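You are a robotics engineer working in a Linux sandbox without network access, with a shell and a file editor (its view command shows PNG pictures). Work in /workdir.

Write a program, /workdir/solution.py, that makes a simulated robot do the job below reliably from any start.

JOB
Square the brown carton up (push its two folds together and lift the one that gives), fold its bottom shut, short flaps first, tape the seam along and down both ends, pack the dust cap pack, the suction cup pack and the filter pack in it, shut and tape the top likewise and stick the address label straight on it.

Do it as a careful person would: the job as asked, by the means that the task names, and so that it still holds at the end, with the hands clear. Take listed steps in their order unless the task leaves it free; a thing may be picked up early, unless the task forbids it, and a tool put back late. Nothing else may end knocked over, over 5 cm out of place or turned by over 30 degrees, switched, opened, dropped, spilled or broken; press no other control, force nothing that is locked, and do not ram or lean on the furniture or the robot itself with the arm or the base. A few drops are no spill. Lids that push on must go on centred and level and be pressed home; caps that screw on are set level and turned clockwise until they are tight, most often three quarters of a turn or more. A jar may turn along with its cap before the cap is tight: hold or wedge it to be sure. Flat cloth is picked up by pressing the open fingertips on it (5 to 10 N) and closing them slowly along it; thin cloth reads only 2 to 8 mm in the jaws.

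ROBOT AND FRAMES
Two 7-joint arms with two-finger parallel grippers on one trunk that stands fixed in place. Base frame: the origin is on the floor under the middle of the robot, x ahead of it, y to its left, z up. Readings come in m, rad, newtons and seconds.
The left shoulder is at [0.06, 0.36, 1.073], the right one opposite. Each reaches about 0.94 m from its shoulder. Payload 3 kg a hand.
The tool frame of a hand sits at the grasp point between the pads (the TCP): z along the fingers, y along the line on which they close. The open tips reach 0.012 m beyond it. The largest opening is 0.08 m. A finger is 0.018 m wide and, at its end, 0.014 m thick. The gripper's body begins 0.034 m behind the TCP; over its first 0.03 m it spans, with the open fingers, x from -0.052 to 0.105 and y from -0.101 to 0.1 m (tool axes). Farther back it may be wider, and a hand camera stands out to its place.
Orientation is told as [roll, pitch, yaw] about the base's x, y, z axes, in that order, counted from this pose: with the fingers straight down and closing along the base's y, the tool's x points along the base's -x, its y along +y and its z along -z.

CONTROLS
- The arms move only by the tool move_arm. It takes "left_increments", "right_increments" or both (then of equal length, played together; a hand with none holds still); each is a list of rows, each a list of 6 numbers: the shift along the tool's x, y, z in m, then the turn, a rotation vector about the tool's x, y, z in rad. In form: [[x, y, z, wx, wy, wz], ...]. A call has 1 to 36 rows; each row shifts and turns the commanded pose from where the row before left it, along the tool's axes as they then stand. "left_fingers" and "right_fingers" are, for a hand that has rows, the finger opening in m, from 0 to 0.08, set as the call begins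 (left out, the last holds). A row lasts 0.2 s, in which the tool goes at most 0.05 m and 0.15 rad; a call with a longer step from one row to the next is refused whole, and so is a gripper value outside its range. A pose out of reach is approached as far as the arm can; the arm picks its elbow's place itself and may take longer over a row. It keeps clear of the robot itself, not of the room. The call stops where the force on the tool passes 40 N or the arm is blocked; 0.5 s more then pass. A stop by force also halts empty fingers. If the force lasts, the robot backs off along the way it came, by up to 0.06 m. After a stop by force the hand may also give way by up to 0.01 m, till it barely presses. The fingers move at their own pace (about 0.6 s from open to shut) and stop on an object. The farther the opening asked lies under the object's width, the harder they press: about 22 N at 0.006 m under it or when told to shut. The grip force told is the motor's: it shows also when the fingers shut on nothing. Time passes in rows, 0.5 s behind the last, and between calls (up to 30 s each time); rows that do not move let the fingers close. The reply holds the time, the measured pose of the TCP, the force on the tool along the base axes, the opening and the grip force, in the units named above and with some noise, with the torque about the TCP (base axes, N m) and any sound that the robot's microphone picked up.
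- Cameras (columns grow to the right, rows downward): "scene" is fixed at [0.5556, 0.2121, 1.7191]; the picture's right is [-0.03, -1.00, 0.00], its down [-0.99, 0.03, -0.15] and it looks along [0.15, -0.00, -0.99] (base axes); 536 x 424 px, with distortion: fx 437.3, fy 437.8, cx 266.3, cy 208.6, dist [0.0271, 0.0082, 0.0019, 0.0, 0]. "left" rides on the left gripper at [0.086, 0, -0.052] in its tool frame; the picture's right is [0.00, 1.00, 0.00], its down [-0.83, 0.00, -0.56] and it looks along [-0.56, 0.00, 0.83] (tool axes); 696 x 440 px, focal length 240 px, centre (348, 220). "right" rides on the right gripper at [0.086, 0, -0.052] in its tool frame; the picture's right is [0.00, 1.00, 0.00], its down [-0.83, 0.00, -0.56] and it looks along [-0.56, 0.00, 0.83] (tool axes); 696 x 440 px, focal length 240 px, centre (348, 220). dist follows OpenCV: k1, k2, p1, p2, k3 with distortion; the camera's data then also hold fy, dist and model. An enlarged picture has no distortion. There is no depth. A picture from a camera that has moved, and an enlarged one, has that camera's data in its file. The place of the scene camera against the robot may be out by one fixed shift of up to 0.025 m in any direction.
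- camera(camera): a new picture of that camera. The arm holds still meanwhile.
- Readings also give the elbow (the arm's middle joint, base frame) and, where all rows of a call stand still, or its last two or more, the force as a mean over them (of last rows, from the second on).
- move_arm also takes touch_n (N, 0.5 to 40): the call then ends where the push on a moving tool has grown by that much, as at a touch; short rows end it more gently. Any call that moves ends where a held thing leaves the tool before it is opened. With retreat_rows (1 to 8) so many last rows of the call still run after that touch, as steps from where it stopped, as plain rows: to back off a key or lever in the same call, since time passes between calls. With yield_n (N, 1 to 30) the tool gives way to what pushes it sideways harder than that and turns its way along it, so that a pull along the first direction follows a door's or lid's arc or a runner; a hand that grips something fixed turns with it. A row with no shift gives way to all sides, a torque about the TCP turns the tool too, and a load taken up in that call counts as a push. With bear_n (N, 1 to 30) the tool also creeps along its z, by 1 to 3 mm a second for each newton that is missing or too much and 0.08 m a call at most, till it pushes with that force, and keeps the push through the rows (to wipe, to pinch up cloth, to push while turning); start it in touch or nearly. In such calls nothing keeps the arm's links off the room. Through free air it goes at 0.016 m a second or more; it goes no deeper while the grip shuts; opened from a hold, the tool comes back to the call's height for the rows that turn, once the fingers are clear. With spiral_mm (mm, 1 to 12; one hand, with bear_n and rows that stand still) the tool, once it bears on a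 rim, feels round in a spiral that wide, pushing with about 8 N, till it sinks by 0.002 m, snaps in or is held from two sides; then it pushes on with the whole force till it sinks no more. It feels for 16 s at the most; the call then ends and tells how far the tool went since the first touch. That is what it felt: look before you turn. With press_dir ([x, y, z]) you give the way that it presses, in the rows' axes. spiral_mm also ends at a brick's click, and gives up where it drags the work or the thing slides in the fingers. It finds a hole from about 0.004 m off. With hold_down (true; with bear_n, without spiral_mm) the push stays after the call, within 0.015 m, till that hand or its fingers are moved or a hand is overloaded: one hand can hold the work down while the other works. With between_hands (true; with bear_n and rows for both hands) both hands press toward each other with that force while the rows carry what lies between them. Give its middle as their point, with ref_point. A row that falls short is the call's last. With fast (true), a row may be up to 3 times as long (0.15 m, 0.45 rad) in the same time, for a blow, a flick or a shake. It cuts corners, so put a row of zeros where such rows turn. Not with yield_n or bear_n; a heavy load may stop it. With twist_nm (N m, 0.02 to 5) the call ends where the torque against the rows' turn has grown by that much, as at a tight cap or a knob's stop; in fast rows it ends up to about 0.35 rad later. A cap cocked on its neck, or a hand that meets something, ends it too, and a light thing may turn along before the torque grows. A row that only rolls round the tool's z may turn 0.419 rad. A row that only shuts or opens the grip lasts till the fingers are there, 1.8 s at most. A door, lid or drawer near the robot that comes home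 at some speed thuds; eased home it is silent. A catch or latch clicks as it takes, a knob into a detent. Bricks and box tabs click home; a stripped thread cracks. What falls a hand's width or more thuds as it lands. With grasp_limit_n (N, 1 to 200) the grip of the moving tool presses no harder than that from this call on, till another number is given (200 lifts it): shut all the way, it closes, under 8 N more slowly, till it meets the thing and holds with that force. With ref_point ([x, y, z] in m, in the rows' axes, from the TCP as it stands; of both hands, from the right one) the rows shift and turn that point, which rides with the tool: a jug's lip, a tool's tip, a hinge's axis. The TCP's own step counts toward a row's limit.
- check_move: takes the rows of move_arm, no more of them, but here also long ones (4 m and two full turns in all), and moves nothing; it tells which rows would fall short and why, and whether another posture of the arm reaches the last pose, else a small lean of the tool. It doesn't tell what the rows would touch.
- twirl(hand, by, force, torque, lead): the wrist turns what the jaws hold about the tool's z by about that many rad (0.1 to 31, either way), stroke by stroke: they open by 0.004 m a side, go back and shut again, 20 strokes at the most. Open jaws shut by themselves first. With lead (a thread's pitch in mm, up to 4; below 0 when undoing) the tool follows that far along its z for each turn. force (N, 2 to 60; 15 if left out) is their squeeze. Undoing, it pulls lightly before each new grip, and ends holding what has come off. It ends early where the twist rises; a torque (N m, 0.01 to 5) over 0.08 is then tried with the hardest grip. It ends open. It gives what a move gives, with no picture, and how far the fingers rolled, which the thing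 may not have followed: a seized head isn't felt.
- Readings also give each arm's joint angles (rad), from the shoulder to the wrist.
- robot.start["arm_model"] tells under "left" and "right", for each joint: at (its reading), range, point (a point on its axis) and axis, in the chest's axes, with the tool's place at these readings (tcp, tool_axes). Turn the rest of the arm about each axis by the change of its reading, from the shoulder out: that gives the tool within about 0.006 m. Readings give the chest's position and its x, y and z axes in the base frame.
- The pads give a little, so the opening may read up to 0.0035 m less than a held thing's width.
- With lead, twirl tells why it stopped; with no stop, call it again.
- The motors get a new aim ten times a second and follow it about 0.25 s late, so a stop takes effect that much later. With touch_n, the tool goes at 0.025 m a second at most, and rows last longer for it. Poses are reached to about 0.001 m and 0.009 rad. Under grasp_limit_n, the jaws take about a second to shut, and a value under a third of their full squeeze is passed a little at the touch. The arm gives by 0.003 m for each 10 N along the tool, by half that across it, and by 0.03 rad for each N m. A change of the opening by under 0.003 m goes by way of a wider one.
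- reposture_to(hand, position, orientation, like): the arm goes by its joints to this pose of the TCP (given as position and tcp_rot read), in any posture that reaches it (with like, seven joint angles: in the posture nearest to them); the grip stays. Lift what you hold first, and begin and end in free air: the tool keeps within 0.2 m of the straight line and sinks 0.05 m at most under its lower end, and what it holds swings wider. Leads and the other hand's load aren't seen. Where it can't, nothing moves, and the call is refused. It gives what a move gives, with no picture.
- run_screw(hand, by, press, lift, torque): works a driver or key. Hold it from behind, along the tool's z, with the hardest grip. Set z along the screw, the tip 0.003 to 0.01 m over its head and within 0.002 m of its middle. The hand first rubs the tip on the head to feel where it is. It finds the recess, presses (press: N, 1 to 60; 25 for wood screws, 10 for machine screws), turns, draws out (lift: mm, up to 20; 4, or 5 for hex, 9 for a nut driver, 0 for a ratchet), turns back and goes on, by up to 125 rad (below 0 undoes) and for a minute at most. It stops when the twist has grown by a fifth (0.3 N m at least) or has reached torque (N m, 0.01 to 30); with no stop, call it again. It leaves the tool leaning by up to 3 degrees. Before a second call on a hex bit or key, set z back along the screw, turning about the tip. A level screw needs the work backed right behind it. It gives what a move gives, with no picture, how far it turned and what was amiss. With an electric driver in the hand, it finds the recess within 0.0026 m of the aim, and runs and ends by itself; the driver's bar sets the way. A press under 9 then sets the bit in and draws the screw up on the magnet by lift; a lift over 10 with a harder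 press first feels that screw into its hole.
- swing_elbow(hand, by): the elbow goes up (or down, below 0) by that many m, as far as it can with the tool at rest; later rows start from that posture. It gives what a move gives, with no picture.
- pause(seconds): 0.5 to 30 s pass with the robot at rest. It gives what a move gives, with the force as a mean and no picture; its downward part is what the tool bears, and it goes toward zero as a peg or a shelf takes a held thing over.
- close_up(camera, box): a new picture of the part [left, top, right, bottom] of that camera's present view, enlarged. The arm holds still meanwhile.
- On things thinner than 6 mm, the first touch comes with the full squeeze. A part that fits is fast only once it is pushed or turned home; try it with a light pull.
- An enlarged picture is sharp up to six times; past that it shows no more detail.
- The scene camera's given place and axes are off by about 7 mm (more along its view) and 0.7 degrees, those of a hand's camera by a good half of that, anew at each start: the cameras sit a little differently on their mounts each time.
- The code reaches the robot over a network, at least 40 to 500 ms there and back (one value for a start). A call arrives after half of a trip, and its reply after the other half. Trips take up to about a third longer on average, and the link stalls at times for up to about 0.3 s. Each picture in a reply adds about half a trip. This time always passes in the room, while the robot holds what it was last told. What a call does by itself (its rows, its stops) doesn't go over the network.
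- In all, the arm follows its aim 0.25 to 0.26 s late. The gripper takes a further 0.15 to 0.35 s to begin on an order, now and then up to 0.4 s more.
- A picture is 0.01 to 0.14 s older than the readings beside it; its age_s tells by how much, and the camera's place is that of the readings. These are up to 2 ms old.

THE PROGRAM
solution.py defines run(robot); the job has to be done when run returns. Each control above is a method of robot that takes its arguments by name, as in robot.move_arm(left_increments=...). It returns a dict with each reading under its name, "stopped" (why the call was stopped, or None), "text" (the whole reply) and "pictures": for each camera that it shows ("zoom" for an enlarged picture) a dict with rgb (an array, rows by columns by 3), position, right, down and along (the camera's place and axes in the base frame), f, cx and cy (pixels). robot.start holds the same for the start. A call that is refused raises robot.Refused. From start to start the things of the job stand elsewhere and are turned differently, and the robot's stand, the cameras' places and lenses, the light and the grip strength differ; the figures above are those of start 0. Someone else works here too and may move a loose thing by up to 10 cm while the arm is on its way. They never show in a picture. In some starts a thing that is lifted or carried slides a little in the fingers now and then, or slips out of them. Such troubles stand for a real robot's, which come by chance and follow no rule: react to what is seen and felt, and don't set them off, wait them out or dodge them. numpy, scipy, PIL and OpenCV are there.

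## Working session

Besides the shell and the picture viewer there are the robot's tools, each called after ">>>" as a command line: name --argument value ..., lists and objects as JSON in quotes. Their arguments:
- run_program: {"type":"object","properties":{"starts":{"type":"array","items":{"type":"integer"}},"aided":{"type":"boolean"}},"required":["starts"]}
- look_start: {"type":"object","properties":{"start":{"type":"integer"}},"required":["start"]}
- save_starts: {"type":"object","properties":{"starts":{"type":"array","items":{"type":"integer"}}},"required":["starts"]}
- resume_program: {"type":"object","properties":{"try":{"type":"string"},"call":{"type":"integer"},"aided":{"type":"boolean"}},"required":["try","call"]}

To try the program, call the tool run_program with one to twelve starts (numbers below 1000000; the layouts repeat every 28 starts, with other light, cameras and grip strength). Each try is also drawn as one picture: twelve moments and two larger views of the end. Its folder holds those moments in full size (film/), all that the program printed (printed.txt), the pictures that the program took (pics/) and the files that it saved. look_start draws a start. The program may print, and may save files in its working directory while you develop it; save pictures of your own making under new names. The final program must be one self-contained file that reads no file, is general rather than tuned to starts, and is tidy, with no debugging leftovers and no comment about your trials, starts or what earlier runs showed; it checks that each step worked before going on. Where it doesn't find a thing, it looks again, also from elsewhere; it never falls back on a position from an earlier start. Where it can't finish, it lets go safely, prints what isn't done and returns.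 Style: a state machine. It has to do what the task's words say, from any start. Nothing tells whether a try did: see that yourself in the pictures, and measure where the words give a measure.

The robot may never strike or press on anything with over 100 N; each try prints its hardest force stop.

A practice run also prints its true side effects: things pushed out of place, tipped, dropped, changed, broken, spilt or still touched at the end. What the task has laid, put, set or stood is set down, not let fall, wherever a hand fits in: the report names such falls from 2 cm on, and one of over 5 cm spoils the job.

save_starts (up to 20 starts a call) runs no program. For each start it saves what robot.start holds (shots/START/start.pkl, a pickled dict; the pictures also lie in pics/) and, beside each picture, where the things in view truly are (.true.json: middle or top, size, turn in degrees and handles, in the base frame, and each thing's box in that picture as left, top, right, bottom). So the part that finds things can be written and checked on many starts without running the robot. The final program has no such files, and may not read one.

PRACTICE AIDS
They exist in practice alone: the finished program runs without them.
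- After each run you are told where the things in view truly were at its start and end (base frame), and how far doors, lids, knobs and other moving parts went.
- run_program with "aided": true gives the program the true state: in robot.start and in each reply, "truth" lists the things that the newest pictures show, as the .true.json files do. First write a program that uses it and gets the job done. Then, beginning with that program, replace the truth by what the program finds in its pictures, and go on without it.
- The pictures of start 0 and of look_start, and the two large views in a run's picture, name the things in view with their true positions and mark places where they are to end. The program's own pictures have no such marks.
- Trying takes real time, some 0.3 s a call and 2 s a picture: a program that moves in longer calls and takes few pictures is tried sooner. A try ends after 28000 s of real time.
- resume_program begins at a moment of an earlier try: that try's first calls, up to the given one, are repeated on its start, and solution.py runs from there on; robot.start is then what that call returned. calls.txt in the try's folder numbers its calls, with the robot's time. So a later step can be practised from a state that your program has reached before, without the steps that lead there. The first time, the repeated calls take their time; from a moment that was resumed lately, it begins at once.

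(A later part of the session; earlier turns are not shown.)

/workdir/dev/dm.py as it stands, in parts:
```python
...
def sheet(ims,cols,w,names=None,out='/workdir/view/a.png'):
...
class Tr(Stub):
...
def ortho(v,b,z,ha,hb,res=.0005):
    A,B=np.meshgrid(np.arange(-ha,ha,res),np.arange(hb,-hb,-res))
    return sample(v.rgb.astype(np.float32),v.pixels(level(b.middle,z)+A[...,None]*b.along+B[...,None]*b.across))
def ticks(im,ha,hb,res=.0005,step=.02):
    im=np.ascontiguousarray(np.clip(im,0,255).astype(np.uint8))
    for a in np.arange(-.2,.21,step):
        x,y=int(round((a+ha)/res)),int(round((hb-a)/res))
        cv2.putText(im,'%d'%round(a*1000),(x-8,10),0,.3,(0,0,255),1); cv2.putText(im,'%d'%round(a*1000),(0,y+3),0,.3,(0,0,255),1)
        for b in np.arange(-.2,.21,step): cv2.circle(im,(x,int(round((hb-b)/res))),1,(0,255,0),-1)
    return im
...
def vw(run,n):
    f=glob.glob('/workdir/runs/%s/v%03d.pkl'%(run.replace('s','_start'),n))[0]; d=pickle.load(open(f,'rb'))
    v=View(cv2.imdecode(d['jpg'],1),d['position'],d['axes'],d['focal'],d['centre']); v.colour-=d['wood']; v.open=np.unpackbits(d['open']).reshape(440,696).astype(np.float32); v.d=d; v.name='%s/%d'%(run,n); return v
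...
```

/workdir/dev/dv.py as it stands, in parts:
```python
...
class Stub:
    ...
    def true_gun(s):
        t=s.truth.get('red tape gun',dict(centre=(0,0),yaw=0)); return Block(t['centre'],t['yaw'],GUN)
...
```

View /workdir/runs/080_start3/film.png

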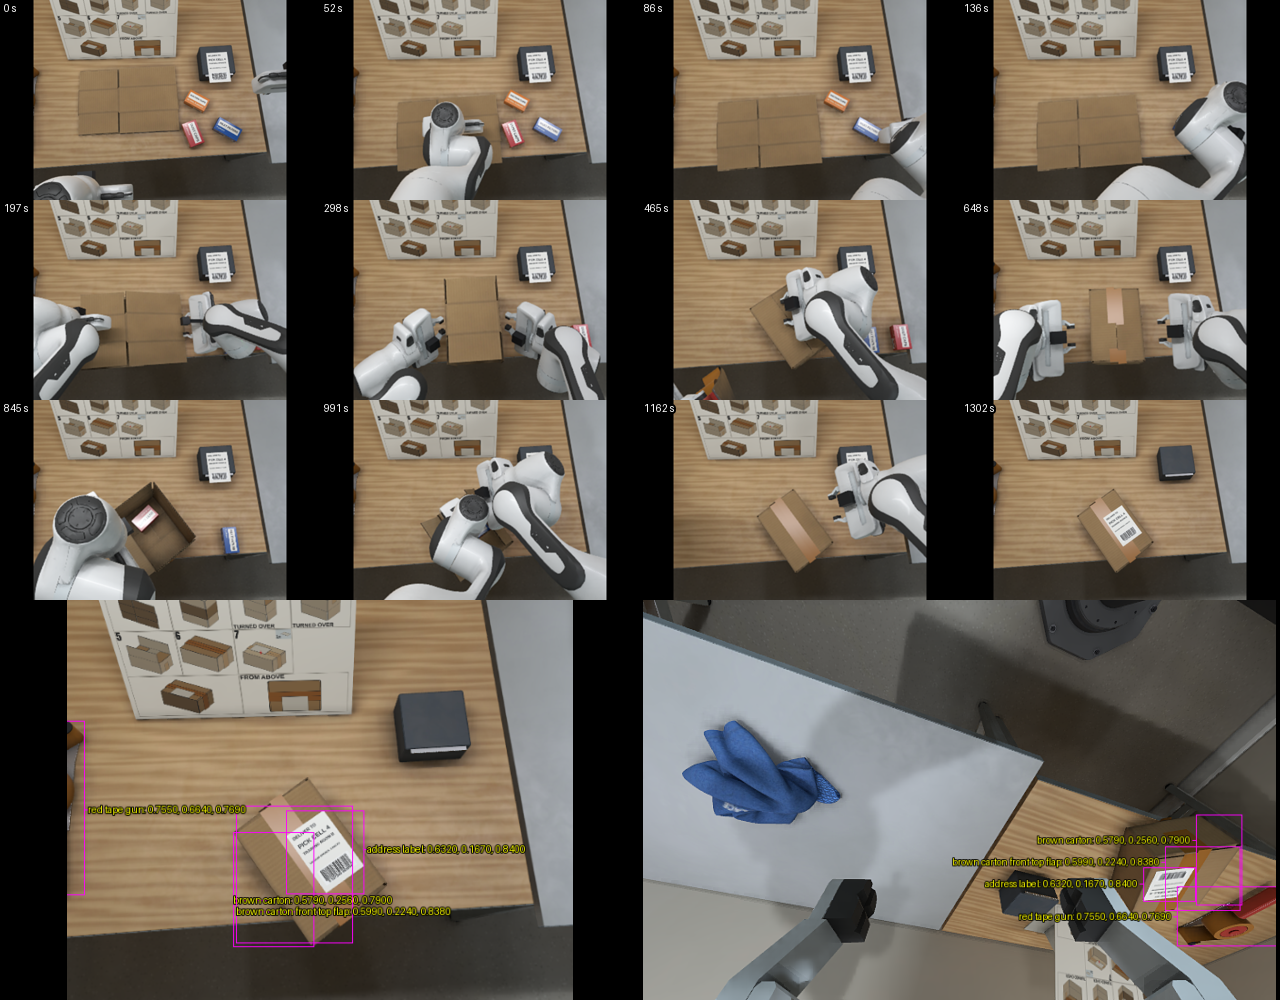

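```bash
cd /workdir; sed -n 152,240p runs/080_start3/log.txt | cut -c1-210
```

```text
== #122 shut t=351 real=381
#123 shut>fold_short_flaps L(188 -5 103) F(0.6 -0.2 -0.3) g80.0 R(-181 2 101) F(-0.1 0.5 0.3) g80.1
#124 shut>fold_short_flaps L(118 3 29) F(-1.1 -2.4 3.7) g80.0 R(-123 -1 34) F(1.6 1.0 6.0) g80.1 {lbf=115 lw=88 rbf=118}
#125 shut>fold_short_flaps pause L(119 3 29) F(-1.3 -1.3 3.2) g80.0 R(-123 -1 33) F(-0.0 0.9 5.9) g80.1 {lbf=116 lw=88 rbf=119}
#126 shut>fold_short_flaps L(131 0 76) F(-0.6 0.1 1.0) g80.0 R(-131 1 74) F(0.9 0.5 -1.0) g80.1 {lbf=68 lw=88 rbf=71}
#127 shut>fold_short_flaps L(132 1 167) F(0.1 0.3 -1.3) g80.0 R(-132 -2 165) F(0.4 0.1 0.0) g80.1
#128 shut>cover_short_flaps R(51 -109 133) F(0.3 0.2 -0.7) g2.0
#129 shut>cover_short_flaps L(-2 58 107) F(0.4 0.6 0.4) g80.0
#130 shut>cover_short_flaps L(-1 56 57) F(0.8 0.4 2.7) g79.7 {lbf=92 lw=87 rbf=93}
#131 shut>cover_short_flaps R(45 -88 132) F(-0.6 -0.7 0.7) g2.0 {bbf=2 lbf=93 lw=87 rbf=93}
#132 shut>cover_short_flaps bear_=10 R(45 -88 131) F(-0.4 -0.3 8.0) g2.0 {lbf=92 lw=87 rbf=93}
#133 shut>cover_short_flaps bear_=10 R(45 -71 128) F(-1.3 -1.9 10.5) g2.1 {bbf=14 lbf=92 lw=88 rbf=93}
#134 shut>cover_short_flaps bear_=10 R(45 -52 119) F(-0.4 0.3 10.2) g2.1 {bbf=32 lbf=92 lw=88 rbf=93}
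#135 shut>cover_short_flaps L(3 55 184) F(-0.2 -0.1 -0.4) g79.9 R(45 -52 118) F(-0.4 -0.1 9.0) g2.1 {bbf=32 lbf=81 lw=87 rbf=88}
#136 shut>fold_long_flaps L(51 110 113) F(-0.6 0.2 0.1) g30.1 R(45 -52 117) F(-0.2 0.0 7.3) g2.1 {bbf=33 lbf=81 lw=87 rbf=88}
#137 shut>fold_long_flaps R(47 -31 65) F(0.3 1.3 7.6) g2.1 {bbf=90 btf=3 lbf=90 lw=87 rbf=90}
#138 shut>fold_long_flaps bear_=12 R(47 -31 65) F(-0.5 0.7 11.0) g2.1
#139 shut>fold_long_flaps L(52 30 66) F(0.5 2.7 5.9) g30.1 R(47 -33 64) F(0.9 -2.2 12.3) g2.1 {bbf=90 btf=8 fbf=88 lbf=90 lw=88 rbf=90}
#140 shut>fold_long_flaps bear_=15 L(53 30 64) F(-0.6 2.2 13.5) g30.1 R(47 -33 64) F(1.4 -1.3 12.2) g2.1 {bbf=90 btf=8 fbf=90 lbf=90 lw=88 rbf=90}
#141 shut>fold_long_flaps bear_=5 L(53 33 65) F(-2.6 10.5 14.7) g30.2 R(46 -8 65) F(-0.6 -10.4 4.7) g49.9 {bbf=90 btf=5 fbf=90 ftf=3 lbf=90 lw=88 rbf=90}
#142 shut>fold_long_flaps bear_=13 L(53 33 65) F(-1.7 10.3 14.2) g30.1 R(47 -8 65) F(-2.3 -9.8 12.0) g49.9
#143 shut>fold_long_flaps L(51 29 78) F(0.4 -0.3 0.7) g30.1 R(47 -2 65) F(-0.3 -1.8 12.9) g50.1 {bbf=90 fbf=90 ftf=7 lbf=90 lw=88 rbf=90}
#144 shut>fold_long_flaps L(50 152 179) F(-1.0 0.5 0.8) g30.1 R(47 -2 65) F(-1.7 -2.7 12.9) g50.2
== #144 tape t=428 real=464
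#145 track>look_at>travel L(2 117 209) F(-0.2 -0.1 0.3) g79.3 R(47 -2 65) F(-1.1 -2.3 12.0) g50.2
#146 find_carton>track>look_at camera R(47 -2 65) F(-1.1 -2.3 12.0) g50.2
FIT #146 carton_in  1 [0.625 0.201] 32.7 [0.31] cpu 1.7 guess [2. 8. 2.] shut 0.174 skew 2.4 err [-2.5 -0.4 -0.4]
#147 track>look>travel L(304 328 137) F(-0.2 -0.1 1.2) g79.3 R(41 -9 64) F(0.0 -0.7 12.4) g50.3
#148 track>look>reposture reposture_to R(41 -9 64) F(-1.6 -0.1 12.7) g50.3
#149 find_gun>track>look camera R(41 -9 64) F(-1.6 -0.1 12.7) g50.3
FIT #149 gun_in  1 [0.736 0.667] 4.6 [0.67] cpu 0.6 guess [-2.  2.  1.] err [-1.1 -0.8 -0.4]
#150 tape>grip_gun L(301 332 -44) F(0.3 -1.2 0.5) g41.9 R(41 -9 64) F(-1.3 -0.9 13.4) g50.3
#151 tape>grip_gun touch=8 L(306 335 -93) F(-0.3 0.1 1.3) g41.9 R(41 -9 64) F(-0.0 -0.9 12.6) g50.3
#152 tape>grip_gun>grip L(306 335 -93) F(-0.3 0.2 0.0) g21.9 R(41 -9 64) F(-0.6 -0.9 12.5) g50.3
#153 tape>raise_gun L(437 205 -62) F(0.3 0.5 0.5) g21.9 T0.28 R(41 -9 64) F(-1.3 -0.5 12.2) g50.3
#154 tape>raise_gun L(154 308 203) F(-0.2 -0.9 1.2) g21.9 T0.20 R(41 -9 64) F(0.5 -0.3 11.7) g50.3
#155 tape>raise_gun L(1 250 110) F(0.1 0.9 0.6) g21.9 T-0.03 R(41 -9 64) F(0.8 -1.9 13.2) g50.3
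#156 tape>gun_hold camera L(1 250 110) F(0.1 0.9 0.6) g21.9 T-0.03 R(41 -9 64) F(0.8 -1.9 13.2) g50.3
FIT #156 handle_in [-0.3 -0.  -3. ] -12.0  true [ 0.1 -1.7 -2.7] -11.8
#157 tape>lay_tape L(-147 -5 -2) F(0.4 0.0 0.1) g21.9 T0.09 R(41 -9 64) F(-0.1 -1.0 12.8) g50.3
#158 tape>lay_tape L(-129 -2 0) F(-0.0 0.1 0.4) g21.9 T0.13 R(41 -9 64) F(0.1 -0.6 12.7) g50.3
#159 tape>lay_tape>roll bear_=6 L(-124 -2 -3) F(-4.8 0.2 0.6) g21.9 T0.74 R(41 -9 64) F(0.7 -1.1 12.1) g50.3
#160 tape>lay_tape>roll bear_=6 L(-124 -2 45) F(-4.9 0.3 -0.2) g21.9 T0.80 R(41 -9 64) F(1.4 -0.3 12.1) g50.3 heard: rip, rip
#161 lay_tape>round_edge>roll bear_=5 L(-117 -4 57) F(-3.4 -0.1 2.4) g21.9 T0.19 R(41 -9 64) F(1.8 -1.3 12.2) g50.3 heard: rip
#162 lay_tape>round_edge>roll bear_=5 L(-106 -2 62) F(-1.3 -0.3 3.9) g21.9 T-0.21 R(41 -9 64) F(0.1 -1.3 12.1) g50.3
#163 lay_tape>round_edge>roll bear_=5 L(-93 -4 54) F(-0.7 0.9 7.2) g23.7 T-0.69 R(41 -9 64) F(-0.9 -0.4 13.4) g50.5 heard: rip
#164 tape>lay_tape>roll bear_=8 L(-88 -4 55) F(-9.8 4.9 12.3) g23.9 T-0.66 R(41 -10 65) F(4.3 -0.1 12.9) g50.0 {bbf=90 btf=2 fbf=90 ftf=7 lbf=90 lw=88 rbf=90}
#165 tape>lay_tape L(-84 -3 56) F(-2.0 2.7 8.5) g23.8 T-0.57 R(41 -8 81) F(-0.4 0.0 -0.2) g50.4 {bbf=90 btf=3 fbf=90 ftf=7 lbf=90 lw=88 rbf=90}
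#166 tape>lay_tape L(-84 -3 56) F(-0.7 -1.0 9.6) g23.8 T-0.60 R(41 -72 79) F(-0.2 0.4 -0.5) g50.4
#167 tape>lay_tape L(-84 -3 56) F(-0.3 -0.4 7.6) g23.8 T-0.60 R(40 -73 65) F(1.5 1.1 7.7) g50.2
#168 tape>lay_tape bear_=14 L(-84 -3 56) F(0.4 -0.5 7.7) g23.8 T-0.64 R(40 -73 64) F(-0.1 0.9 13.2) g50.5
#169 tape>lay_tape>roll bear_=7 L(-34 -2 61) F(-2.6 1.0 11.1) g21.9 T0.23 R(40 -75 64) F(1.6 -0.8 12.5) g50.5 {bbf=90 btf=4 fbf=90 ftf=7 lbf=90 lw=88 rbf=90}
#170 tape>lay_tape>roll bear_=7 L(31 -3 57) F(-7.6 0.2 4.3) g24.7 T1.22 R(41 -75 64) F(3.8 -1.6 13.7) g49.8
#171 tape>lay_tape>roll bear_=7 L(118 -1 47) F(-0.3 -0.6 7.7) g25.5 T0.67 R(41 -74 64) F(2.5 -0.8 12.9) g50.1 heard: snap, rip, rip, rip, rip
#172 lay_tape>round_edge>roll bear_=5 L(128 -3 47) F(-0.2 0.2 4.7) g24.5 T0.39 R(41 -74 64) F(1.9 -0.4 13.6) g50.2 heard: rip
#173 lay_tape>round_edge>roll bear_=5 L(128 -3 43) F(-0.6 0.7 9.5) g24.6 T1.22 R(41 -74 64) F(2.3 -0.4 13.4) g50.2
#174 lay_tape>round_edge>roll bear_=5 L(119 -2 35) F(0.5 0.3 10.0) g25.0 T1.30 R(41 -74 64) F(1.4 -0.1 13.7) g50.2
#175 tape>lay_tape>roll bear_=6 L(116 -4 21) F(0.6 0.8 9.7) g27.0 T1.50 R(41 -74 64) F(2.0 -0.7 12.9) g50.2
#176 tape>lay_tape>roll bear_=6 L(109 -2 1) F(0.5 1.5 13.3) g30.0 T2.26 R(41 -75 64) F(1.3 -0.8 12.8) g50.2
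#177 tape>lay_tape>roll bear_=4 L(126 -5 2) F(-0.8 1.4 16.3) g32.3 T2.44 R(41 -75 64) F(1.6 -1.8 13.1) g50.2
#178 tape>lay_tape>roll bear_=4 L(130 -3 0) F(0.3 1.9 20.8) g34.0 T2.96 R(41 -75 64) F(1.5 -1.8 14.0) g50.2
#179 tape>lay_tape>roll bear_=4 L(136 -4 -3) F(0.2 2.4 22.2) g35.9 T3.20 R(41 -76 64) F(1.4 -2.5 14.6) g50.0 {bbf=90 btf=5 fbf=90 ftf=7 lbf=90 lw=88 rbf=90}
#180 tape>lay_tape>roll bear_=4 L(143 -4 -1) F(-0.0 3.8 26.1) g37.4 T3.67 R(41 -77 64) F(1.4 -4.0 14.3) g50.2 {bbf=90 btf=6 fbf=90 ftf=7 lbf=90 lw=88 rbf=90}
#181 tape>lay_tape>roll bear_=4 L(151 -3 -1) F(0.3 5.6 30.1) g38.7 T4.16 R(40 -79 64) F(0.7 -6.1 12.9) g50.2 {bbf=90 btf=7 fbf=90 ftf=7 lbf=90 lw=88 rbf=90}
#182 tape>lay_tape L(179 -2 -5) F(-1.2 3.4 25.5) g41.3 T3.62 R(40 -78 64) F(1.7 -5.6 14.1) g50.2
#183 tape>lay_tape L(47 212 110) F(-0.1 -0.3 0.6) g21.7 T-0.06 R(40 -74 64) F(-1.3 -0.9 14.8) g50.7 heard: snap {bbf=90 btf=4 fbf=90 ftf=7 lbf=90 lw=88 rbf=90}
#184 tape>lay_tape L(47 213 110) F(-0.5 -0.8 0.4) g21.7 T-0.06 R(39 -73 74) F(0.4 -1.2 0.4) g50.2 {bbf=90 btf=2 fbf=90 ftf=7 lbf=90 lw=88 rbf=90}
#185 tape>lay_tape L(47 213 110) F(-0.3 -0.1 -0.2) g21.7 T-0.05 R(-44 -118 193) F(0.6 0.4 -0.5) g50.2
#186 tape>put_gun_down L(446 223 126) F(-0.1 1.4 0.5) g21.7 T0.26
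#187 tape>put_gun_down>gun_hold camera L(446 223 126) F(-0.1 1.4 0.5) g21.7 T0.26
FIT #187 handle_in [0. 0. 0.] 20  true [-14.7  -1.6  -6.9] 9.6
#188 tape>put_gun_down L(427 231 27) F(0.5 0.5 0.0) g21.7 T0.31
#189 tape>put_gun_down touch=6 L(425 232 -9) F(-0.7 0.1 2.1) g21.7 T0.27
#190 tape>put_gun_down>grip L(425 232 -10) F(-0.6 -0.1 4.7) g41.7 T0.11
#191 tape>put_gun_down L(424 231 149) F(0.9 0.3 4.2) g41.7 T-0.02
== #191 check_tape t=585 real=747
#192 track>look_at>travel L(0 121 212) F(-1.0 -2.1 -0.6) g80.2 R(-26 -123 210) F(-0.2 1.0 -0.3) g80.0 {bbf=90 btf=2 fbf=90 lbf=90 lw=88 rbf=90}
#193 find_carton>track>look_at camera
#194 find_carton>track>look_at camera
FIT #194 carton_in  2 [0.629 0.196] 32.7 [0.25] cpu 3.2 guess [ 3. -5. -0.] shut 0.174 skew 1.9 err [-1.5 -1.5 -0.1]
#195 missing_tape>look_at>travel L(0 120 210) F(-0.8 0.2 -0.2) g80.2 R(-26 -120 211) F(0.2 0.6 0.4) g80.0
#196 check_tape>missing_tape>look_at camera
#197 check_tape>missing_tape>look_at camera
#198 missing_tape>withdraw>travel R(-471 -405 238) F(0.8 -0.4 0.6) g80.0
#199 check_tape>missing_tape>travel L(-132 0 113) F(0.3 -0.3 0.7) g80.2
#200 check_tape>missing_tape camera
#201 check_tape>missing_tape>travel L(131 -1 110) F(0.2 -1.1 -0.1) g80.2
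#202 check_tape>missing_tape camera
no tape shows on the seam and the far end
```

```bash
cd /workdir; cat > dev/s1.py <<'E'
import sys; sys.path.insert(0,'/workdir/dev')
from dm import *
vs=[vw(*a.split('/')[:1],int(a.split('/')[1])) for a in sys.argv[3:]]
sheet([v.rgb for v in vs],int(sys.argv[1]),int(sys.argv[2]),[v.name for v in vs])
E
ls runs/080_start3/v*.pkl | xargs -n1 basename | tr '\n' ' '; python3 dev/s1.py 3 560 080s3/193 080s3/194 080s3/196 080s3/200 080s3/202 080s3/187
```

```text
v002.pkl v003.pkl v005.pkl v007.pkl v009.pkl v010.pkl v012.pkl v013.pkl v016.pkl v023.pkl v026.pkl v029.pkl v040.pkl v051.pkl v062.pkl v099.pkl v100.pkl v109.pkl v110.pkl v121.pkl v122.pkl v146.pkl v149.pkl v156.pkl v187.pkl v193.pkl v194.pkl v196.pkl v197.pkl v200.pkl v202.pkl v204.pkl v205.pkl v216.pkl v217.pkl v226.pkl v227.pkl v237.pkl v238.pkl v249.pkl v250.pkl v260.pkl v261.pkl v264.pkl v276.pkl v278.pkl v279.pkl v282.pkl v294.pkl v296.pkl v297.pkl v300.pkl v312.pkl v314.pkl v315.pkl v317.pkl v318.pkl v343.pkl v346.pkl v353.pkl v380.pkl v386.pkl v387.pkl v389.pkl v390.pkl v393.pkl v395.pkl v397.pkl v398.pkl v401.pkl v409.pkl v410.pkl v428.pkl v429.pkl 
```

View /workdir/view/a.png

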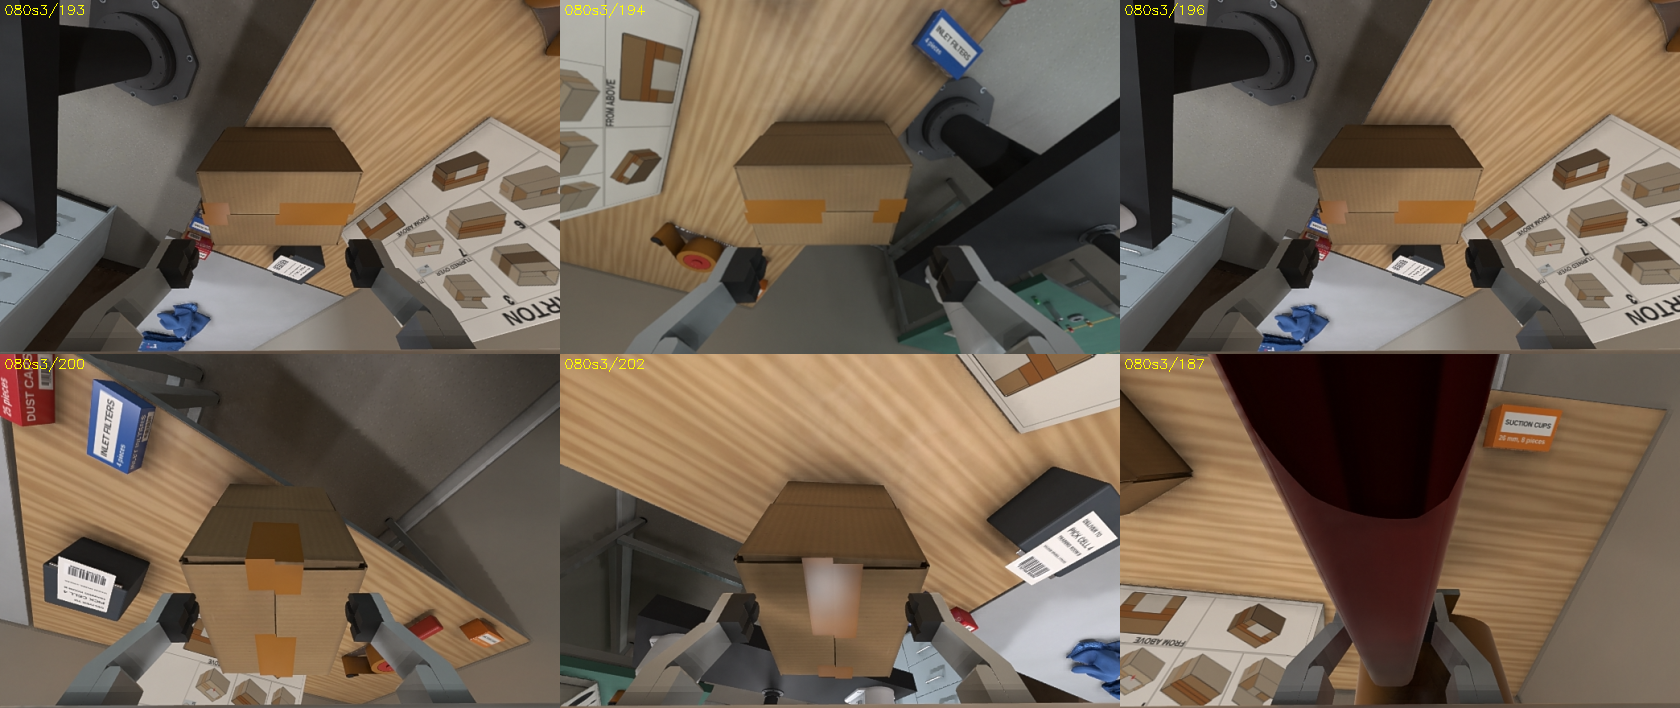

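```bash
cd /workdir; for k in 3 5 6 0; do echo S$k; grep "lay_tape\|handle_in" runs/080_start$k/log.txt | sed 's/{.*//; s/tape>lay_tape>roll/roll/; s/lay_tape>round_edge>roll/edge/; s/tape>lay_tape//; s/bear_=/b/; s/heard: //; s/rip, //g; s/g5[0-9.]*//; s/g49.[0-9]//' | awk -v k=$k 'BEGIN{n=0} /handle_in/{n++} {if(!(k==3&&n<3) && !(k==6 && n<3)&& !(k==5 && n>2)) print}' | cut -c1-120; done
```

```text
S3
FIT #353 handle_in [-4.1 -0.  -1.2] -12.0  true [-4.4 -1.7 -1. ] -12.4
#354  L(-150 -2 2) F(0.2 -0.5 0.5) g21.6 T0.12 R(52 -8 63) F(0.9 -1.2 12.7) 
#355  L(-130 2 2) F(-0.2 0.1 -0.3) g21.6 T0.14 R(52 -8 63) F(0.6 -2.1 13.4) 
#356 roll b6 L(-126 -1 -1) F(-4.6 -0.4 0.4) g21.6 T0.72 R(52 -8 63) F(0.9 -1.8 12.9)  rip
#357 roll b6 L(-125 0 48) F(-5.6 -0.2 -0.2) g21.6 T0.73 R(52 -8 63) F(1.5 -2.5 12.7)  snap, rip
#358 edge b5 L(-118 0 61) F(-3.1 -0.3 2.5) g21.6 T0.13 R(52 -8 63) F(1.1 -1.7 13.0)  rip
#359 edge b5 L(-105 0 64) F(-0.2 0.2 2.8) g21.6 T-0.27 R(52 -8 64) F(1.2 -1.7 12.7) 
#360 edge b5 L(-94 -1 64) F(-0.0 -0.4 7.9) g21.6 T-0.56 R(52 -8 64) F(0.8 -1.7 13.3)  rip
#361 roll b8 L(-85 -1 64) F(-0.4 -0.8 9.8) g21.6 T-0.40 R(52 -8 64) F(1.1 -1.5 12.9) 
#362  L(-85 0 65) F(0.3 0.4 7.0) g21.6 T-0.48 R(51 -6 81) F(-0.8 -0.4 -0.7) 
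#363  L(-85 0 64) F(-0.8 0.0 8.1) g21.6 T-0.39 R(51 -72 80) F(-0.2 0.7 0.1) 
#364  L(-85 0 64) F(-0.1 -0.2 8.3) g21.6 T-0.41 R(51 -70 64) F(-0.4 0.0 7.4) 
#365  b14 L(-85 0 64) F(-0.0 -0.3 8.3) g21.6 T-0.43 R(51 -70 63) F(-2.9 -0.2 13.3) 
#366 roll b7 L(-33 0 65) F(-0.0 -0.4 8.6) g21.6 T-0.01 R(52 -70 63) F(-2.5 0.2 14.5)  rip
#367 roll b7 L(41 1 65) F(0.4 0.5 7.4) g21.6 T0.07 R(52 -70 63) F(-1.8 0.7 14.6)  rip
#368 roll b7 L(112 0 64) F(-0.2 0.8 7.5) g21.6 T0.52 R(52 -70 63) F(-1.2 -0.6 14.2)  rip
#369 edge b5 L(126 0 58) F(1.5 -0.2 1.4) g21.6 T-0.37 R(52 -70 63) F(-2.4 -0.2 14.4) 
#370 edge b5 L(132 0 49) F(3.8 0.2 1.5) g21.6 T-0.57 R(52 -70 63) F(-2.1 -0.2 14.8)  rip
#371 edge b5 L(130 1 37) F(7.1 0.5 0.6) g22.2 T-0.93 R(51 -70 63) F(-2.1 -0.2 13.6) 
#372 roll b6 L(130 0 23) F(7.1 -0.1 -0.8) g22.2 T-0.95 R(51 -70 63) F(-2.3 0.5 14.7)  rip
#373 roll b6 L(130 -1 -2) F(6.4 -0.3 1.2) g22.2 T-0.77 R(51 -70 63) F(-2.1 -0.7 12.4)  snap, rip
#374 roll b4 L(128 0 -2) F(3.1 0.4 0.6) g22.2 T-0.73 R(51 -70 63) F(-1.8 -0.3 13.0) 
#375  L(149 -1 -1) F(-0.1 0.3 -0.2) g22.2 T-0.26 R(51 -70 63) F(-0.7 0.3 13.9) 
#376  L(47 222 135) F(1.3 0.4 -0.1) g21.9 T-0.07 R(51 -70 63) F(-2.6 -0.4 14.6)  snap
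#377  L(50 221 135) F(-0.5 -0.4 0.3) g21.9 T-0.11 R(51 -69 74) F(0.2 -0.1 -0.5) 
#378  L(50 222 136) F(-0.2 -0.2 0.5) g21.9 T-0.09 R(-34 -117 195) F(-0.0 0.1 0.3) 
FIT #380 handle_in [-4.4 -0.  -0.3] -11.8  true [-3.7 -2.3  0.2] -11.5
S5
FIT #191 handle_in [-1.8 -0.  -1. ] -12.1  true [-2.5 -2.  -0.9] -12.1
#192  L(-147 -1 -2) F(0.5 0.8 -0.2) g21.6 T0.11 R(41 -9 65) F(-2.0 -1.0 13.9) 
#193  L(-127 1 -1) F(0.0 0.6 -0.4) g21.6 T0.13 R(41 -9 65) F(-1.3 -1.5 13.7) 
#194 roll b6 L(-126 0 -4) F(-5.2 0.4 0.3) g21.6 T0.74 R(41 -9 65) F(0.0 -1.0 13.1) 
#195 roll b6 L(-126 -1 45) F(-6.0 -0.3 0.2) g21.6 T0.78 R(42 -9 64) F(1.5 -0.1 13.7)  rip
#196 edge b5 L(-120 -1 58) F(-3.3 0.6 2.0) g21.6 T0.25 R(42 -9 64) F(1.3 -1.0 13.3)  rip
#197 edge b5 L(-109 1 63) F(-0.1 0.4 4.0) g21.6 T-0.38 R(42 -9 64) F(0.2 -0.8 13.2)  
#198 edge b5 L(-98 0 63) F(0.2 -0.3 8.0) g21.6 T-0.71 R(42 -8 64) F(0.2 -0.5 13.2) 
#199 roll b8 L(-92 -2 63) F(-5.8 2.6 13.1) g21.6 T-0.62 R(41 -9 64) F(1.0 0.2 10.7)  REACH (row 8: the arm would meet th
#200  L(-90 -1 63) F(-0.2 -0.8 7.2) g21.6 T-0.42 R(40 -6 80) F(0.1 0.6 -0.1) 
#201  L(-90 -1 63) F(-0.0 -0.4 8.7) g21.6 T-0.49 R(39 -71 80) F(-1.2 0.5 -0.7) 
#202  L(-90 -1 63) F(-1.2 0.1 8.4) g21.6 T-0.42 R(40 -72 65) F(-0.1 -0.1 7.9) 
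#203  b14 L(-90 -1 63) F(-0.4 -0.6 8.6) g21.6 T-0.47 R(40 -73 65) F(-1.0 0.1 13.1) 
#204 roll b7 L(-32 1 64) F(-1.8 -1.2 9.8) g21.6 T0.01 R(40 -73 64) F(-0.4 -0.6 13.7)  rip
#205 roll b7 L(39 1 64) F(-0.9 -0.7 8.4) g21.6 T0.19 R(40 -73 64) F(-0.5 -1.2 14.4)  rip
#206 roll b7 L(106 1 64) F(-0.1 -0.1 7.6) g21.6 T0.54 R(40 -73 64) F(-1.5 -1.3 15.0)  rip
#207 edge b5 L(118 1 63) F(1.7 -0.1 5.2) g21.6 T0.02 R(40 -73 64) F(-0.7 -0.4 13.9) 
#208 edge b5 L(125 0 56) F(4.7 0.3 5.0) g21.6 T-0.13 R(40 -73 64) F(-1.1 -0.0 14.1) 
#209 edge b5 L(126 0 55) F(8.0 0.2 10.4) g21.6 T0.66 R(40 -73 64) F(-1.1 -0.5 13.8) 
#210 roll b6 L(132 -2 12) F(0.8 0.4 0.3) g21.6 T-0.23 R(40 -73 64) F(-3.0 -0.4 14.1)  rip
#211 roll b6 L(127 2 -5) F(5.4 -0.2 -0.2) g21.6 T-0.76 R(40 -73 64) F(-3.3 -0.6 14.0) 
#212 roll b4 L(126 -2 -5) F(1.5 -0.2 0.2) g21.6 T-0.55 R(40 -73 64) F(-1.9 -0.5 14.6) 
#213 roll b4 L(126 1 -5) F(2.5 -0.2 0.2) g21.6 T-0.60 R(40 -73 64) F(-2.2 -0.2 14.1)  snap
#214  L(147 -2 -4) F(0.0 -0.9 0.3) g21.6 T-0.26 R(40 -73 64) F(-0.5 0.9 14.1) 
#215  L(50 222 130) F(-0.1 -0.5 -1.1) g21.6 T-0.07 R(40 -73 64) F(-1.5 -1.7 14.7) 
#216  L(51 222 130) F(-0.3 0.2 0.4) g21.6 T-0.09 R(40 -72 75) F(-0.3 0.1 -0.2) 
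#217  L(50 221 130) F(-0.1 0.6 0.5) g21.6 T-0.07 R(-45 -119 196) F(-0.5 -0.6 -0.3) 
FIT #220 handle_in [-0.3  0.  -0.6] -13.0  true [-0.9 -2.  -0.8] -12.4
S6
FIT #401 handle_in [-2.9  0.  -0.5] -11.5  true [-3.5 -2.  -1.6] -12.1
#402  L(-148 0 -1) F(1.1 -0.5 0.3) g21.7 T0.12 R(51 -17 63) F(-0.2 -1.1 13.5) 
#403  L(-130 -3 -4) F(-3.1 0.2 0.0) g21.7 T0.38 R(51 -17 63) F(0.1 -1.9 13.2) 
#404 roll b6 L(-129 0 -4) F(-5.7 -0.5 0.4) g22.1 T0.77 R(51 -17 63) F(0.5 -1.8 12.8)  rip
#405 roll b6 L(-128 0 45) F(-4.5 -0.4 0.0) g22.0 T0.76 R(51 -17 63) F(1.8 -1.6 13.6)  snap, rip
#406 edge b5 L(-124 1 57) F(-2.0 0.1 1.3) g21.8 T0.20 R(51 -17 63) F(1.2 -1.2 12.9)  rip
#407 edge b5 L(-114 0 64) F(-1.0 -0.1 3.5) g21.8 T-0.27 R(51 -17 63) F(-0.5 -1.9 13.2) 
#408 edge b5 L(-103 0 64) F(-0.0 -0.2 7.6) g21.8 T-0.57 R(51 -17 63) F(0.1 -2.1 13.2) 
#409 roll b8 L(-91 -1 63) F(-16.4 4.8 12.4) g22.4 T-0.74 R(51 -17 63) F(-3.0 2.0 11.5)  rip
#410  R(50 -14 78) F(0.0 -0.7 -1.1) 
#411  L(-85 1 63) F(-1.1 0.3 8.9) g22.3 T-0.39 R(49 -80 79) F(0.4 -0.7 0.0) 
#412  L(-85 0 63) F(-1.3 0.5 11.4) g22.3 T-0.48 R(50 -81 64) F(0.9 1.4 10.2) 
#413  b14 L(-85 0 63) F(0.0 0.4 8.1) g22.3 T-0.50 R(50 -82 63) F(-0.5 1.7 13.7) 
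#414 roll b7 L(-33 -1 64) F(-0.6 -0.4 10.5) g22.0 T-0.00 R(50 -82 63) F(-0.4 1.3 13.7)  rip
#415 roll b7 L(40 1 64) F(0.3 -0.3 7.8) g22.0 T0.07 R(50 -82 63) F(-0.7 0.2 14.0)  rip
#416 roll b7 L(102 0 64) F(-0.4 -0.0 9.0) g22.0 T0.56 R(50 -82 63) F(-0.1 0.3 14.2)  rip
#417 edge b5 L(113 1 64) F(0.3 0.0 6.0) g22.0 T0.31 R(50 -82 63) F(-0.3 -0.4 14.6) 
#418 edge b5 L(116 -1 60) F(0.9 0.7 9.4) g22.2 T0.95 R(50 -82 63) F(-0.3 0.2 13.9) 
#419 edge b5 L(105 0 51) F(0.3 -0.0 8.6) g22.9 T1.06 R(50 -82 63) F(-0.5 0.0 14.2) 
#420 roll b6 L(99 1 21) F(0.7 -0.2 8.5) g27.3 T1.26 R(50 -82 63) F(0.2 0.3 13.3)  rip
#421 roll b6 L(92 0 1) F(2.0 0.6 12.5) g29.7 T2.00 R(50 -82 63) F(0.5 -0.4 14.3)  rip
#422 roll b4 L(106 -1 1) F(-1.2 1.2 15.2) g32.7 T2.32 R(50 -82 63) F(0.3 -0.4 13.8) 
#423 roll b4 L(110 -1 -2) F(0.7 2.0 18.5) g34.7 T2.72 R(50 -82 63) F(0.0 -0.3 13.9) 
#424 roll b4 L(116 1 -2) F(1.6 3.8 23.1) g36.2 T3.35 R(50 -82 63) F(-1.0 -0.3 13.3) 
#425 roll b4 L(129 -2 -2) F(2.9 5.4 27.7) g38.2 T3.54 R(50 -83 63) F(-1.4 -1.1 13.7) 
#426 roll b4 L(140 -2 -2) F(1.0 3.3 28.1) g40.4 T3.92 R(49 -83 63) F(-1.6 -1.1 13.7) 
#427  L(166 -2 -4) F(-1.7 0.3 23.6) g41.5 T3.53 R(50 -83 63) F(-2.3 -1.8 14.5) 
#428  L(51 222 113) F(-0.1 0.9 0.3) g21.9 T-0.08 R(50 -82 63) F(-2.3 -1.3 15.3)  snap
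#429  L(51 222 113) F(-0.1 -0.5 0.0) g21.9 T-0.05 R(48 -80 76) F(-0.5 0.2 0.6) 
#430  L(51 222 113) F(-0.2 -0.2 -0.6) g21.9 T-0.06 R(-39 -131 195) F(-0.0 -0.2 0.4) 
FIT #432 handle_in [-12.4   0.   -3.3] 9.9  true [-16.3  -2.1  -1.7] 9.6
S0
FIT #164 handle_in [-1.1 -0.  -0.9] -11.0  true [-0.1 -1.8 -1.7] -11.5
#165  L(-149 -1 -1) F(0.1 -0.3 0.0) g22.0 T0.09 R(40 -9 64) F(1.1 -1.4 12.2) 
#166  L(-128 1 -1) F(-0.0 -0.6 -0.7) g22.0 T0.12 R(40 -8 64) F(0.2 -1.3 12.2) 
#167 roll b4.91 L(-126 1 -3) F(-4.1 0.3 0.4) g22.0 T0.60 R(40 -8 64) F(0.7 -1.2 12.5) 
#168 roll b4.91 L(-124 0 45) F(-4.6 0.6 1.0) g22.5 T0.55 R(40 -8 64) F(1.1 -1.6 12.1)  rip
#169 edge b5 L(-121 -1 55) F(-4.0 0.3 1.5) g22.4 T0.40 R(40 -8 64) F(0.7 -1.1 12.2) 
#170 edge b5 L(-115 0 61) F(-4.9 0.2 3.9) g22.4 T0.39 R(40 -8 64) F(1.4 -0.8 12.2)  rip
#171 edge b5 L(-107 0 61) F(-6.5 1.0 6.5) g23.4 T0.74 R(40 -8 64) F(1.7 -0.9 12.1) 
#172 roll b8 L(-87 3 45) F(-10.2 11.0 6.0) g26.2 T0.70 R(41 -13 64) F(1.4 -0.2 13.7)  rip 
#173  L(-84 1 31) F(0.1 -0.6 -0.8) g21.9 T-0.08 R(39 -6 83) F(0.4 -0.3 -0.3)  
#174  L(-84 1 30) F(-0.8 0.5 0.8) g21.9 T-0.06 R(40 -72 83) F(-0.1 0.1 -0.1) 
#175  L(-84 1 30) F(0.5 0.3 0.9) g21.9 T-0.07 R(40 -72 65) F(-0.6 -0.1 5.8) 
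#176  b14 L(-84 1 30) F(-0.2 -0.1 -0.1) g21.9 T-0.08 R(40 -72 65) F(-0.4 0.3 13.2) 
#177 roll b7 L(-45 -2 -28) F(-7.8 0.9 5.3) g27.2 T0.79 R(41 -73 65) F(2.5 -1.0 13.8)  snap 
#178 roll b7 L(31 2 -43) F(-15.2 3.5 7.0) g38.1 T1.49 R(42 -74 65) F(6.2 -1.0 14.4)  
#179 roll b7 L(109 3 -48) F(-11.9 3.2 9.2) g38.1 T1.35 R(42 -72 64) F(3.8 1.0 15.0)  
#180 edge b5 L(118 1 -46) F(-12.7 3.4 11.5) g37.7 T1.69 R(42 -73 63) F(7.2 1.0 13.5)  
#181 edge b5 L(124 -2 -52) F(-6.5 1.5 21.0) g41.1 T1.44 R(42 -73 62) F(5.2 -0.4 13.9)  
#182 edge b5 L(110 -3 -52) F(1.1 5.6 43.0)  T1.23 R(40 -76 63) F(-1.5 -4.5 14.2) g50.5 
#183 roll b4.91 L(94 0 -5) F(2.3 0.6 3.9) g30.3 T0.28 R(42 -74 63) F(-0.2 -2.1 14.0)  
#184 roll b4.91 L(90 -1 -4) F(1.3 -0.2 3.6) g29.1 T0.35 R(41 -74 63) F(-1.0 -1.5 14.0) 
#185 roll b4 L(93 1 -6) F(-1.8 1.5 4.5) g27.7 T0.25 R(42 -74 63) F(1.1 -1.8 13.8)  
#186 roll b4 L(79 -1 -8) F(-1.3 0.8 1.0) g22.0 T-0.28 R(42 -74 63) F(1.5 -1.5 14.1) 
#187 roll b4 L(69 -1 -5) F(0.1 0.1 0.4) g22.0 T-0.28 R(42 -74 63) F(1.3 -1.2 13.9) 
#188 roll b4 L(58 1 -5) F(-0.1 0.4 0.0) g22.0 T-0.21 R(42 -74 63) F(1.1 -0.9 14.2) 
#189 roll b4 L(47 0 -6) F(-0.4 -0.3 0.3) g22.0 T-0.25 R(42 -74 63) F(0.7 -1.2 14.0) 
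#190  L(71 1 -5) F(-0.2 -0.2 0.1) g22.0 T-0.19 R(42 -74 63) F(1.3 -0.4 13.0) 
#191  L(49 220 130) F(0.4 0.1 0.3) g22.0 T-0.07 R(42 -74 63) F(1.0 -1.7 13.8) 
#192  L(50 220 130) F(0.8 0.7 -1.0) g22.0 T-0.10 R(40 -72 73) F(-0.1 -0.2 0.1) 
#193  L(50 220 130) F(0.3 -1.2 1.0) g22.0 T-0.09 R(-44 -118 193) F(-0.7 -0.2 0.1) 
FIT #195 handle_in [0. 0. 0.] 20  true [-15.   -2.1   0.4] 20.9
```

```bash
cd /workdir; cat src/b3_find.py; cat > /tmp/a.py <<'E'
import sys; sys.path.insert(0,'/workdir/dev')
from dm import *
ims=[]
for r,n in (('080s3',9),('080s3',149)):
    v=vw(r,n); g=Tr(v.d).true_gun(); 
    ims.append(ticks(ortho(v,g,TABLE+.04,.2,.11),.2,.11))
sheet(ims,2,800)
E
python3 /tmp/a.py
```

```text
# ---------------------------------------------------------------- finding things in pictures

def groove(start, end, width):
    aside = np.cross(Z, unit(np.subtract(end, start))) * width / 2
    return np.vstack([edge(start - aside, end - aside, DARKER, piece=0.12), edge(start + aside, end + aside, LIGHTER, piece=0.12)])


def circle(x, y, height, radius):
    return [vec(x, y, height) + radius * heading(angle) for angle in range(0, 360, 60)]


def disc(x, y, height, radius, tint):
    """Short tangents all round a disc."""
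    return np.vstack([edge(*[vec(x, y, height) + radius * heading(angle + aside) for aside in (-12, 12)], tint)
                      for angle in range(0, 360, 45)])


PAD_LINES = (((0.009, 0.0404, 0.0095), (0.009, 0.0496, 0.0095), (0.009, 0.0496, -0.0054)),
             ((0.009, 0.0489, -0.0054), (-0.009, 0.0489, -0.0054), (-0.009, 0.0404, -0.0054), (-0.009, 0.0404, 0.0006)))
PAD_EDGES = np.vstack([edge(vec(*a) * (1, side, 1), vec(*b) * (1, side, 1), side * LIGHTER, (-Z, -Z))
                       for side in (-1, 1) for line in PAD_LINES for a, b in zip(line, line[1:])])
SLIT_EDGES = np.vstack([groove(vec(-0.0355, side * 0.047, 0.009), vec(-0.0355, side * 0.122, 0.009), 0.0055) for side in (-1, 1)])
FLAT_EDGES = np.vstack([SLIT_EDGES, SLIT_EDGES, ring(rectangle((-0.184, 0.184), (-0.123, 0.123), 0.009), ANY, piece=0.13)]
                       + [groove(vec(a, side * crease, 0.009), vec(b, side * crease, 0.009), 0.006) for side in (-1, 1)
                          for a, b, crease in ((-0.18, -0.04, SHORT_CREASE), (-0.03, 0.18, LONG_CREASE))])
HANDLE = rectangle((-0.1525, -0.0215), (-0.0295, -0.0085), 0.037)
GUN_EDGES = np.vstack([ring(HANDLE, REDDER, piece=0.045), disc(0.0345, 0.009, 0.057, 0.037, (REDDER - YELLOWER) / 2)])
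LABEL_EDGES = ring(rectangle((-0.0575, 0.0575), (-0.0385, 0.0385), LABEL[2]), LIGHTER / 4)
TABLE_EDGES = np.vstack([edge(0.9 * Y, 0 * Y, YELLOWER, piece=0.1), edge(0 * X, 0.4 * X, YELLOWER, piece=0.1)])


def mount_error(view, pose):
    """How the camera sits off its stated place, told by the open fingers' pads: shift in the tool frame, and roll."""
    def edges_at(errors):
        turns = Rotation.from_rotvec(-np.radians(errors[:, 3:]) * CAMERA_AXES[:, 2]).as_matrix()
        edges = np.repeat(PAD_EDGES[None], len(errors), axis=0)
        ends = (PAD_EDGES[:, :2] - CAMERA - errors[:, None, None, :3]) @ turns.transpose(0, 2, 1)[:, None] + CAMERA
        edges[:, :, :2], edges[:, :, 3:] = pose[0] + ends @ pose[1].T, -pose[1][:, 2]
        return edges

    steps = (0.0015, 0.0015, 0.0015, 1)
    error, contrast = refine([view], edges_at, candidates([view], edges_at, np.zeros(4), (0.014, 0.011, 0.015, 0), steps, 6), steps)
    return error if contrast > 0.45 else None


def flat_in(views, guess, spans):
    steps = (0.006, 0.006, 3)
    places = candidates(views, lambda places: posed(SLIT_EDGES, places), (*guess.middle[:2], guess.yaw), spans, steps, 40)
    place, contrast = refine(views, lambda places: posed(FLAT_EDGES, places), places, steps, 0.0012 * len(views))
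    return Block(place, place[2], FLAT), contrast


def gun_in(views, guess, spans):
    place, contrast = locate(views, GUN_EDGES, (*guess.middle[:2], guess.yaw), spans, (0.01, 0.01, 6))
    return Block(place, place[2], GUN), contrast


def label_in(views, guess, spans):
    place, contrast = locate(views, LABEL_EDGES, (*guess.middle[:2], guess.yaw), spans, (0.009, 0.009, 8))
    return Block(place, place[2], LABEL), contrast


def carton_edges(stance):
    lying = stance.top == 'wall'
    edges = box_edges(stance.size - (vec(0.004, 0.001, 0) if lying else vec(0.007, 0.001, 0)), 0.12)
    edges[:, :2] -= stance.offset * X
    crease = stance.height + LONG_CREASE
    if stance.top == 'shut':
        edges = np.vstack([edges] + 2 * [groove(vec(-0.105, 0, stance.size[2]), vec(0.105, 0, stance.size[2]), 0.003)])
    if stance.top == 'left flap out':
        edges = np.vstack([edges[edges[:, :2, 1].min(axis=1) < 0.07],
                           edge(vec(-0.105, SHORT / 2, crease), vec(0.105, SHORT / 2, crease), piece=0.12)])
    return edges


def carton_in(views, guess, spans):
    edges, height = carton_edges(guess.stance), guess.stance.height

    def edges_at(places):
        slant = np.outer(Z, Y) if guess.stance.top == 'wall' else np.outer(Y, X)
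        skewed = np.repeat(edges[None], len(places), axis=0)
        skewed[:, :, :2] += (edges[:, :2] - height * Z) @ slant * np.radians(places[:, 3, None, None, None])
        return posed(skewed, places)

    places = candidates(views, edges_at, (*guess.middle[:2], guess.yaw, 0), (*spans, 0), (0.01, 0.01, 5, 1), 8)
    place, contrast = refine(views, edges_at, places, (0.01, 0.01, 5, 3), 0.0018)
    return Carton(place, place[2], guess.stance, place[3]), contrast


def likeness(name, colour):
    """How far each colour, told against the table's, is that of this pack: 0 to 1."""
    red, yellow = colour[..., 1], colour[..., 2]
    margin = {'dust cap pack': np.minimum(red - 1.5 * yellow - 0.35, red + 0.1),
              'suction cup pack': np.minimum(red - 0.15, yellow - 0.1),
              'filter pack': -red - yellow - 0.85}[name]
    return np.clip(margin / 0.3, 0, 1)


def pack_in(views, name, area, shapes):
    """The pack, lying in one of these shapes, where its colour is densest in the area (low x, y, high x, y)."""
    points = np.stack(np.meshgrid(*[np.arange(area[i], area[i + 2], 0.005) for i in (0, 1)], [TABLE + 0.025]), axis=-1)[:, :, 0]
    votes = np.mean([sample(likeness(name, view.colour) * view.open, view.pixels(points)) for view in views], axis=0)
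    votes = cv2.GaussianBlur(votes, (0, 0), 4, borderType=cv2.BORDER_CONSTANT)
    x, y, _ = points.reshape(-1, 3)[votes.argmax()]
    views = [view.near(likeness(name, view.colour) > 0.5, 0.012 * view.focal / np.linalg.norm(view.position - (x, y, TABLE)))
             for view in views]
    fits = [(*locate(views, box_edges(shape), (x, y, 0), (0.024, 0.024, 90), (0.004, 0.004, 6), 0.0005 * len(views)), shape) for shape in shapes]
    place, contrast, shape = max(fits, key=lambda fit: fit[1])
    return Block(place, place[2], shape), contrast, votes.max()


def hold_in(view, pose, edges, guess, spans):
    """How a held thing lies between the fingers, from its edges as they lie in the tool frame when it has not moved."""
    edges = edges.copy()
    edges[:, [0, 1, 3, 4]] = edges[:, [0, 1, 3, 4]][..., [2, 0, 1]]
    middle = (guess.slide[2], guess.slide[0], guess.angle)
    (z, x, angle), contrast = locate([view], edges, middle, spans, (0.002, 0.002, 2), frame=(pose[0], pose[1][:, [2, 0, 1]]))
    return Hold((x, 0, z), angle), contrast


def tape_shows(views, point, across):
    """Whether the tape covers this point of a face: it is yellower than the card on both sides of it, or it gleams."""
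    def colour(view, offsets):
        return np.median(sample(view.colour, view.pixels(point + np.outer(offsets, across))), axis=0)

    steps = [colour(view, np.linspace(-0.014, 0.014, 15)) - (colour(view, -BESIDE_TAPE) + colour(view, BESIDE_TAPE)) / 2 for view in views]
    return any(step[2] > 0.15 or step[0] > 0.25 for step in steps)


BESIDE_TAPE = np.linspace(0.036, 0.055, 9)


def handle_in(view, pose):
    """How the tape gun lies in the fingers: the nearer its red handle is to the camera, the wider it looks.

    A gun that has swung far comes to rest with its handle against the camera."""
    _, patches = cv2.connectedComponents(np.uint8(likeness('dust cap pack', view.colour) > 0.5))
    middle = patches[100:300, 330:366]
    if np.mean(middle > 0) < 0.5:
        return None
    handle = patches == np.bincount(middle[middle > 0]).argmax()
    if handle[:280].sum(axis=1).max() > 280:
        return Hold(turn=20)
    change = np.linalg.norm(np.gradient(cv2.blur(view.rgb.astype(np.float32), (1, 7)), axis=1), axis=2) ** 2

    def border(row, column):
        columns = np.arange(column - 4, column + 5).clip(0, change.shape[1] - 1)
        return np.average(columns, weights=change[row, columns] + 1e-6)

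    def ray(column, row):
        return pose[1].T @ view.axes @ vec(*(vec(column, row) - view.centre) / view.focal, 1)

    camera, points = pose[1].T @ (view.position - pose[0]), []
    for row in np.flatnonzero(handle[:280].any(axis=1))[5::5]:
        left, right = (border(row, column) for column in np.flatnonzero(handle[row])[[0, -1]])
        points.append(camera + ray((left + right) / 2, row) * view.focal * HANDLE_WIDTH / max(right - left, 1))
    x, _, z = np.transpose(points)
    slope = theilslopes(z, x)[0]
    height = np.median(z - slope * x) - HANDLE_RIM
    column = round((left + right) / 2)
    blue = np.log(view.rgb[300:412, column - 10:column + 11, 2].mean(axis=1) + 12)
    end = ray(column, 302 + (blue[:-4] - blue[4:]).argmax())
    end = camera + end * (height + HANDLE_END[2] + slope * camera[0] - camera[2]) / (end[2] - slope * end[0])
    angle = -math.degrees(math.atan(slope))
    return Hold((end - rot(Y, angle) @ HANDLE_END) * (1, 0, 1), angle)


HANDLE_WIDTH, HANDLE_RIM, HANDLE_END = 0.022, -0.0068, vec(-0.0147, 0, -0.0118)
```

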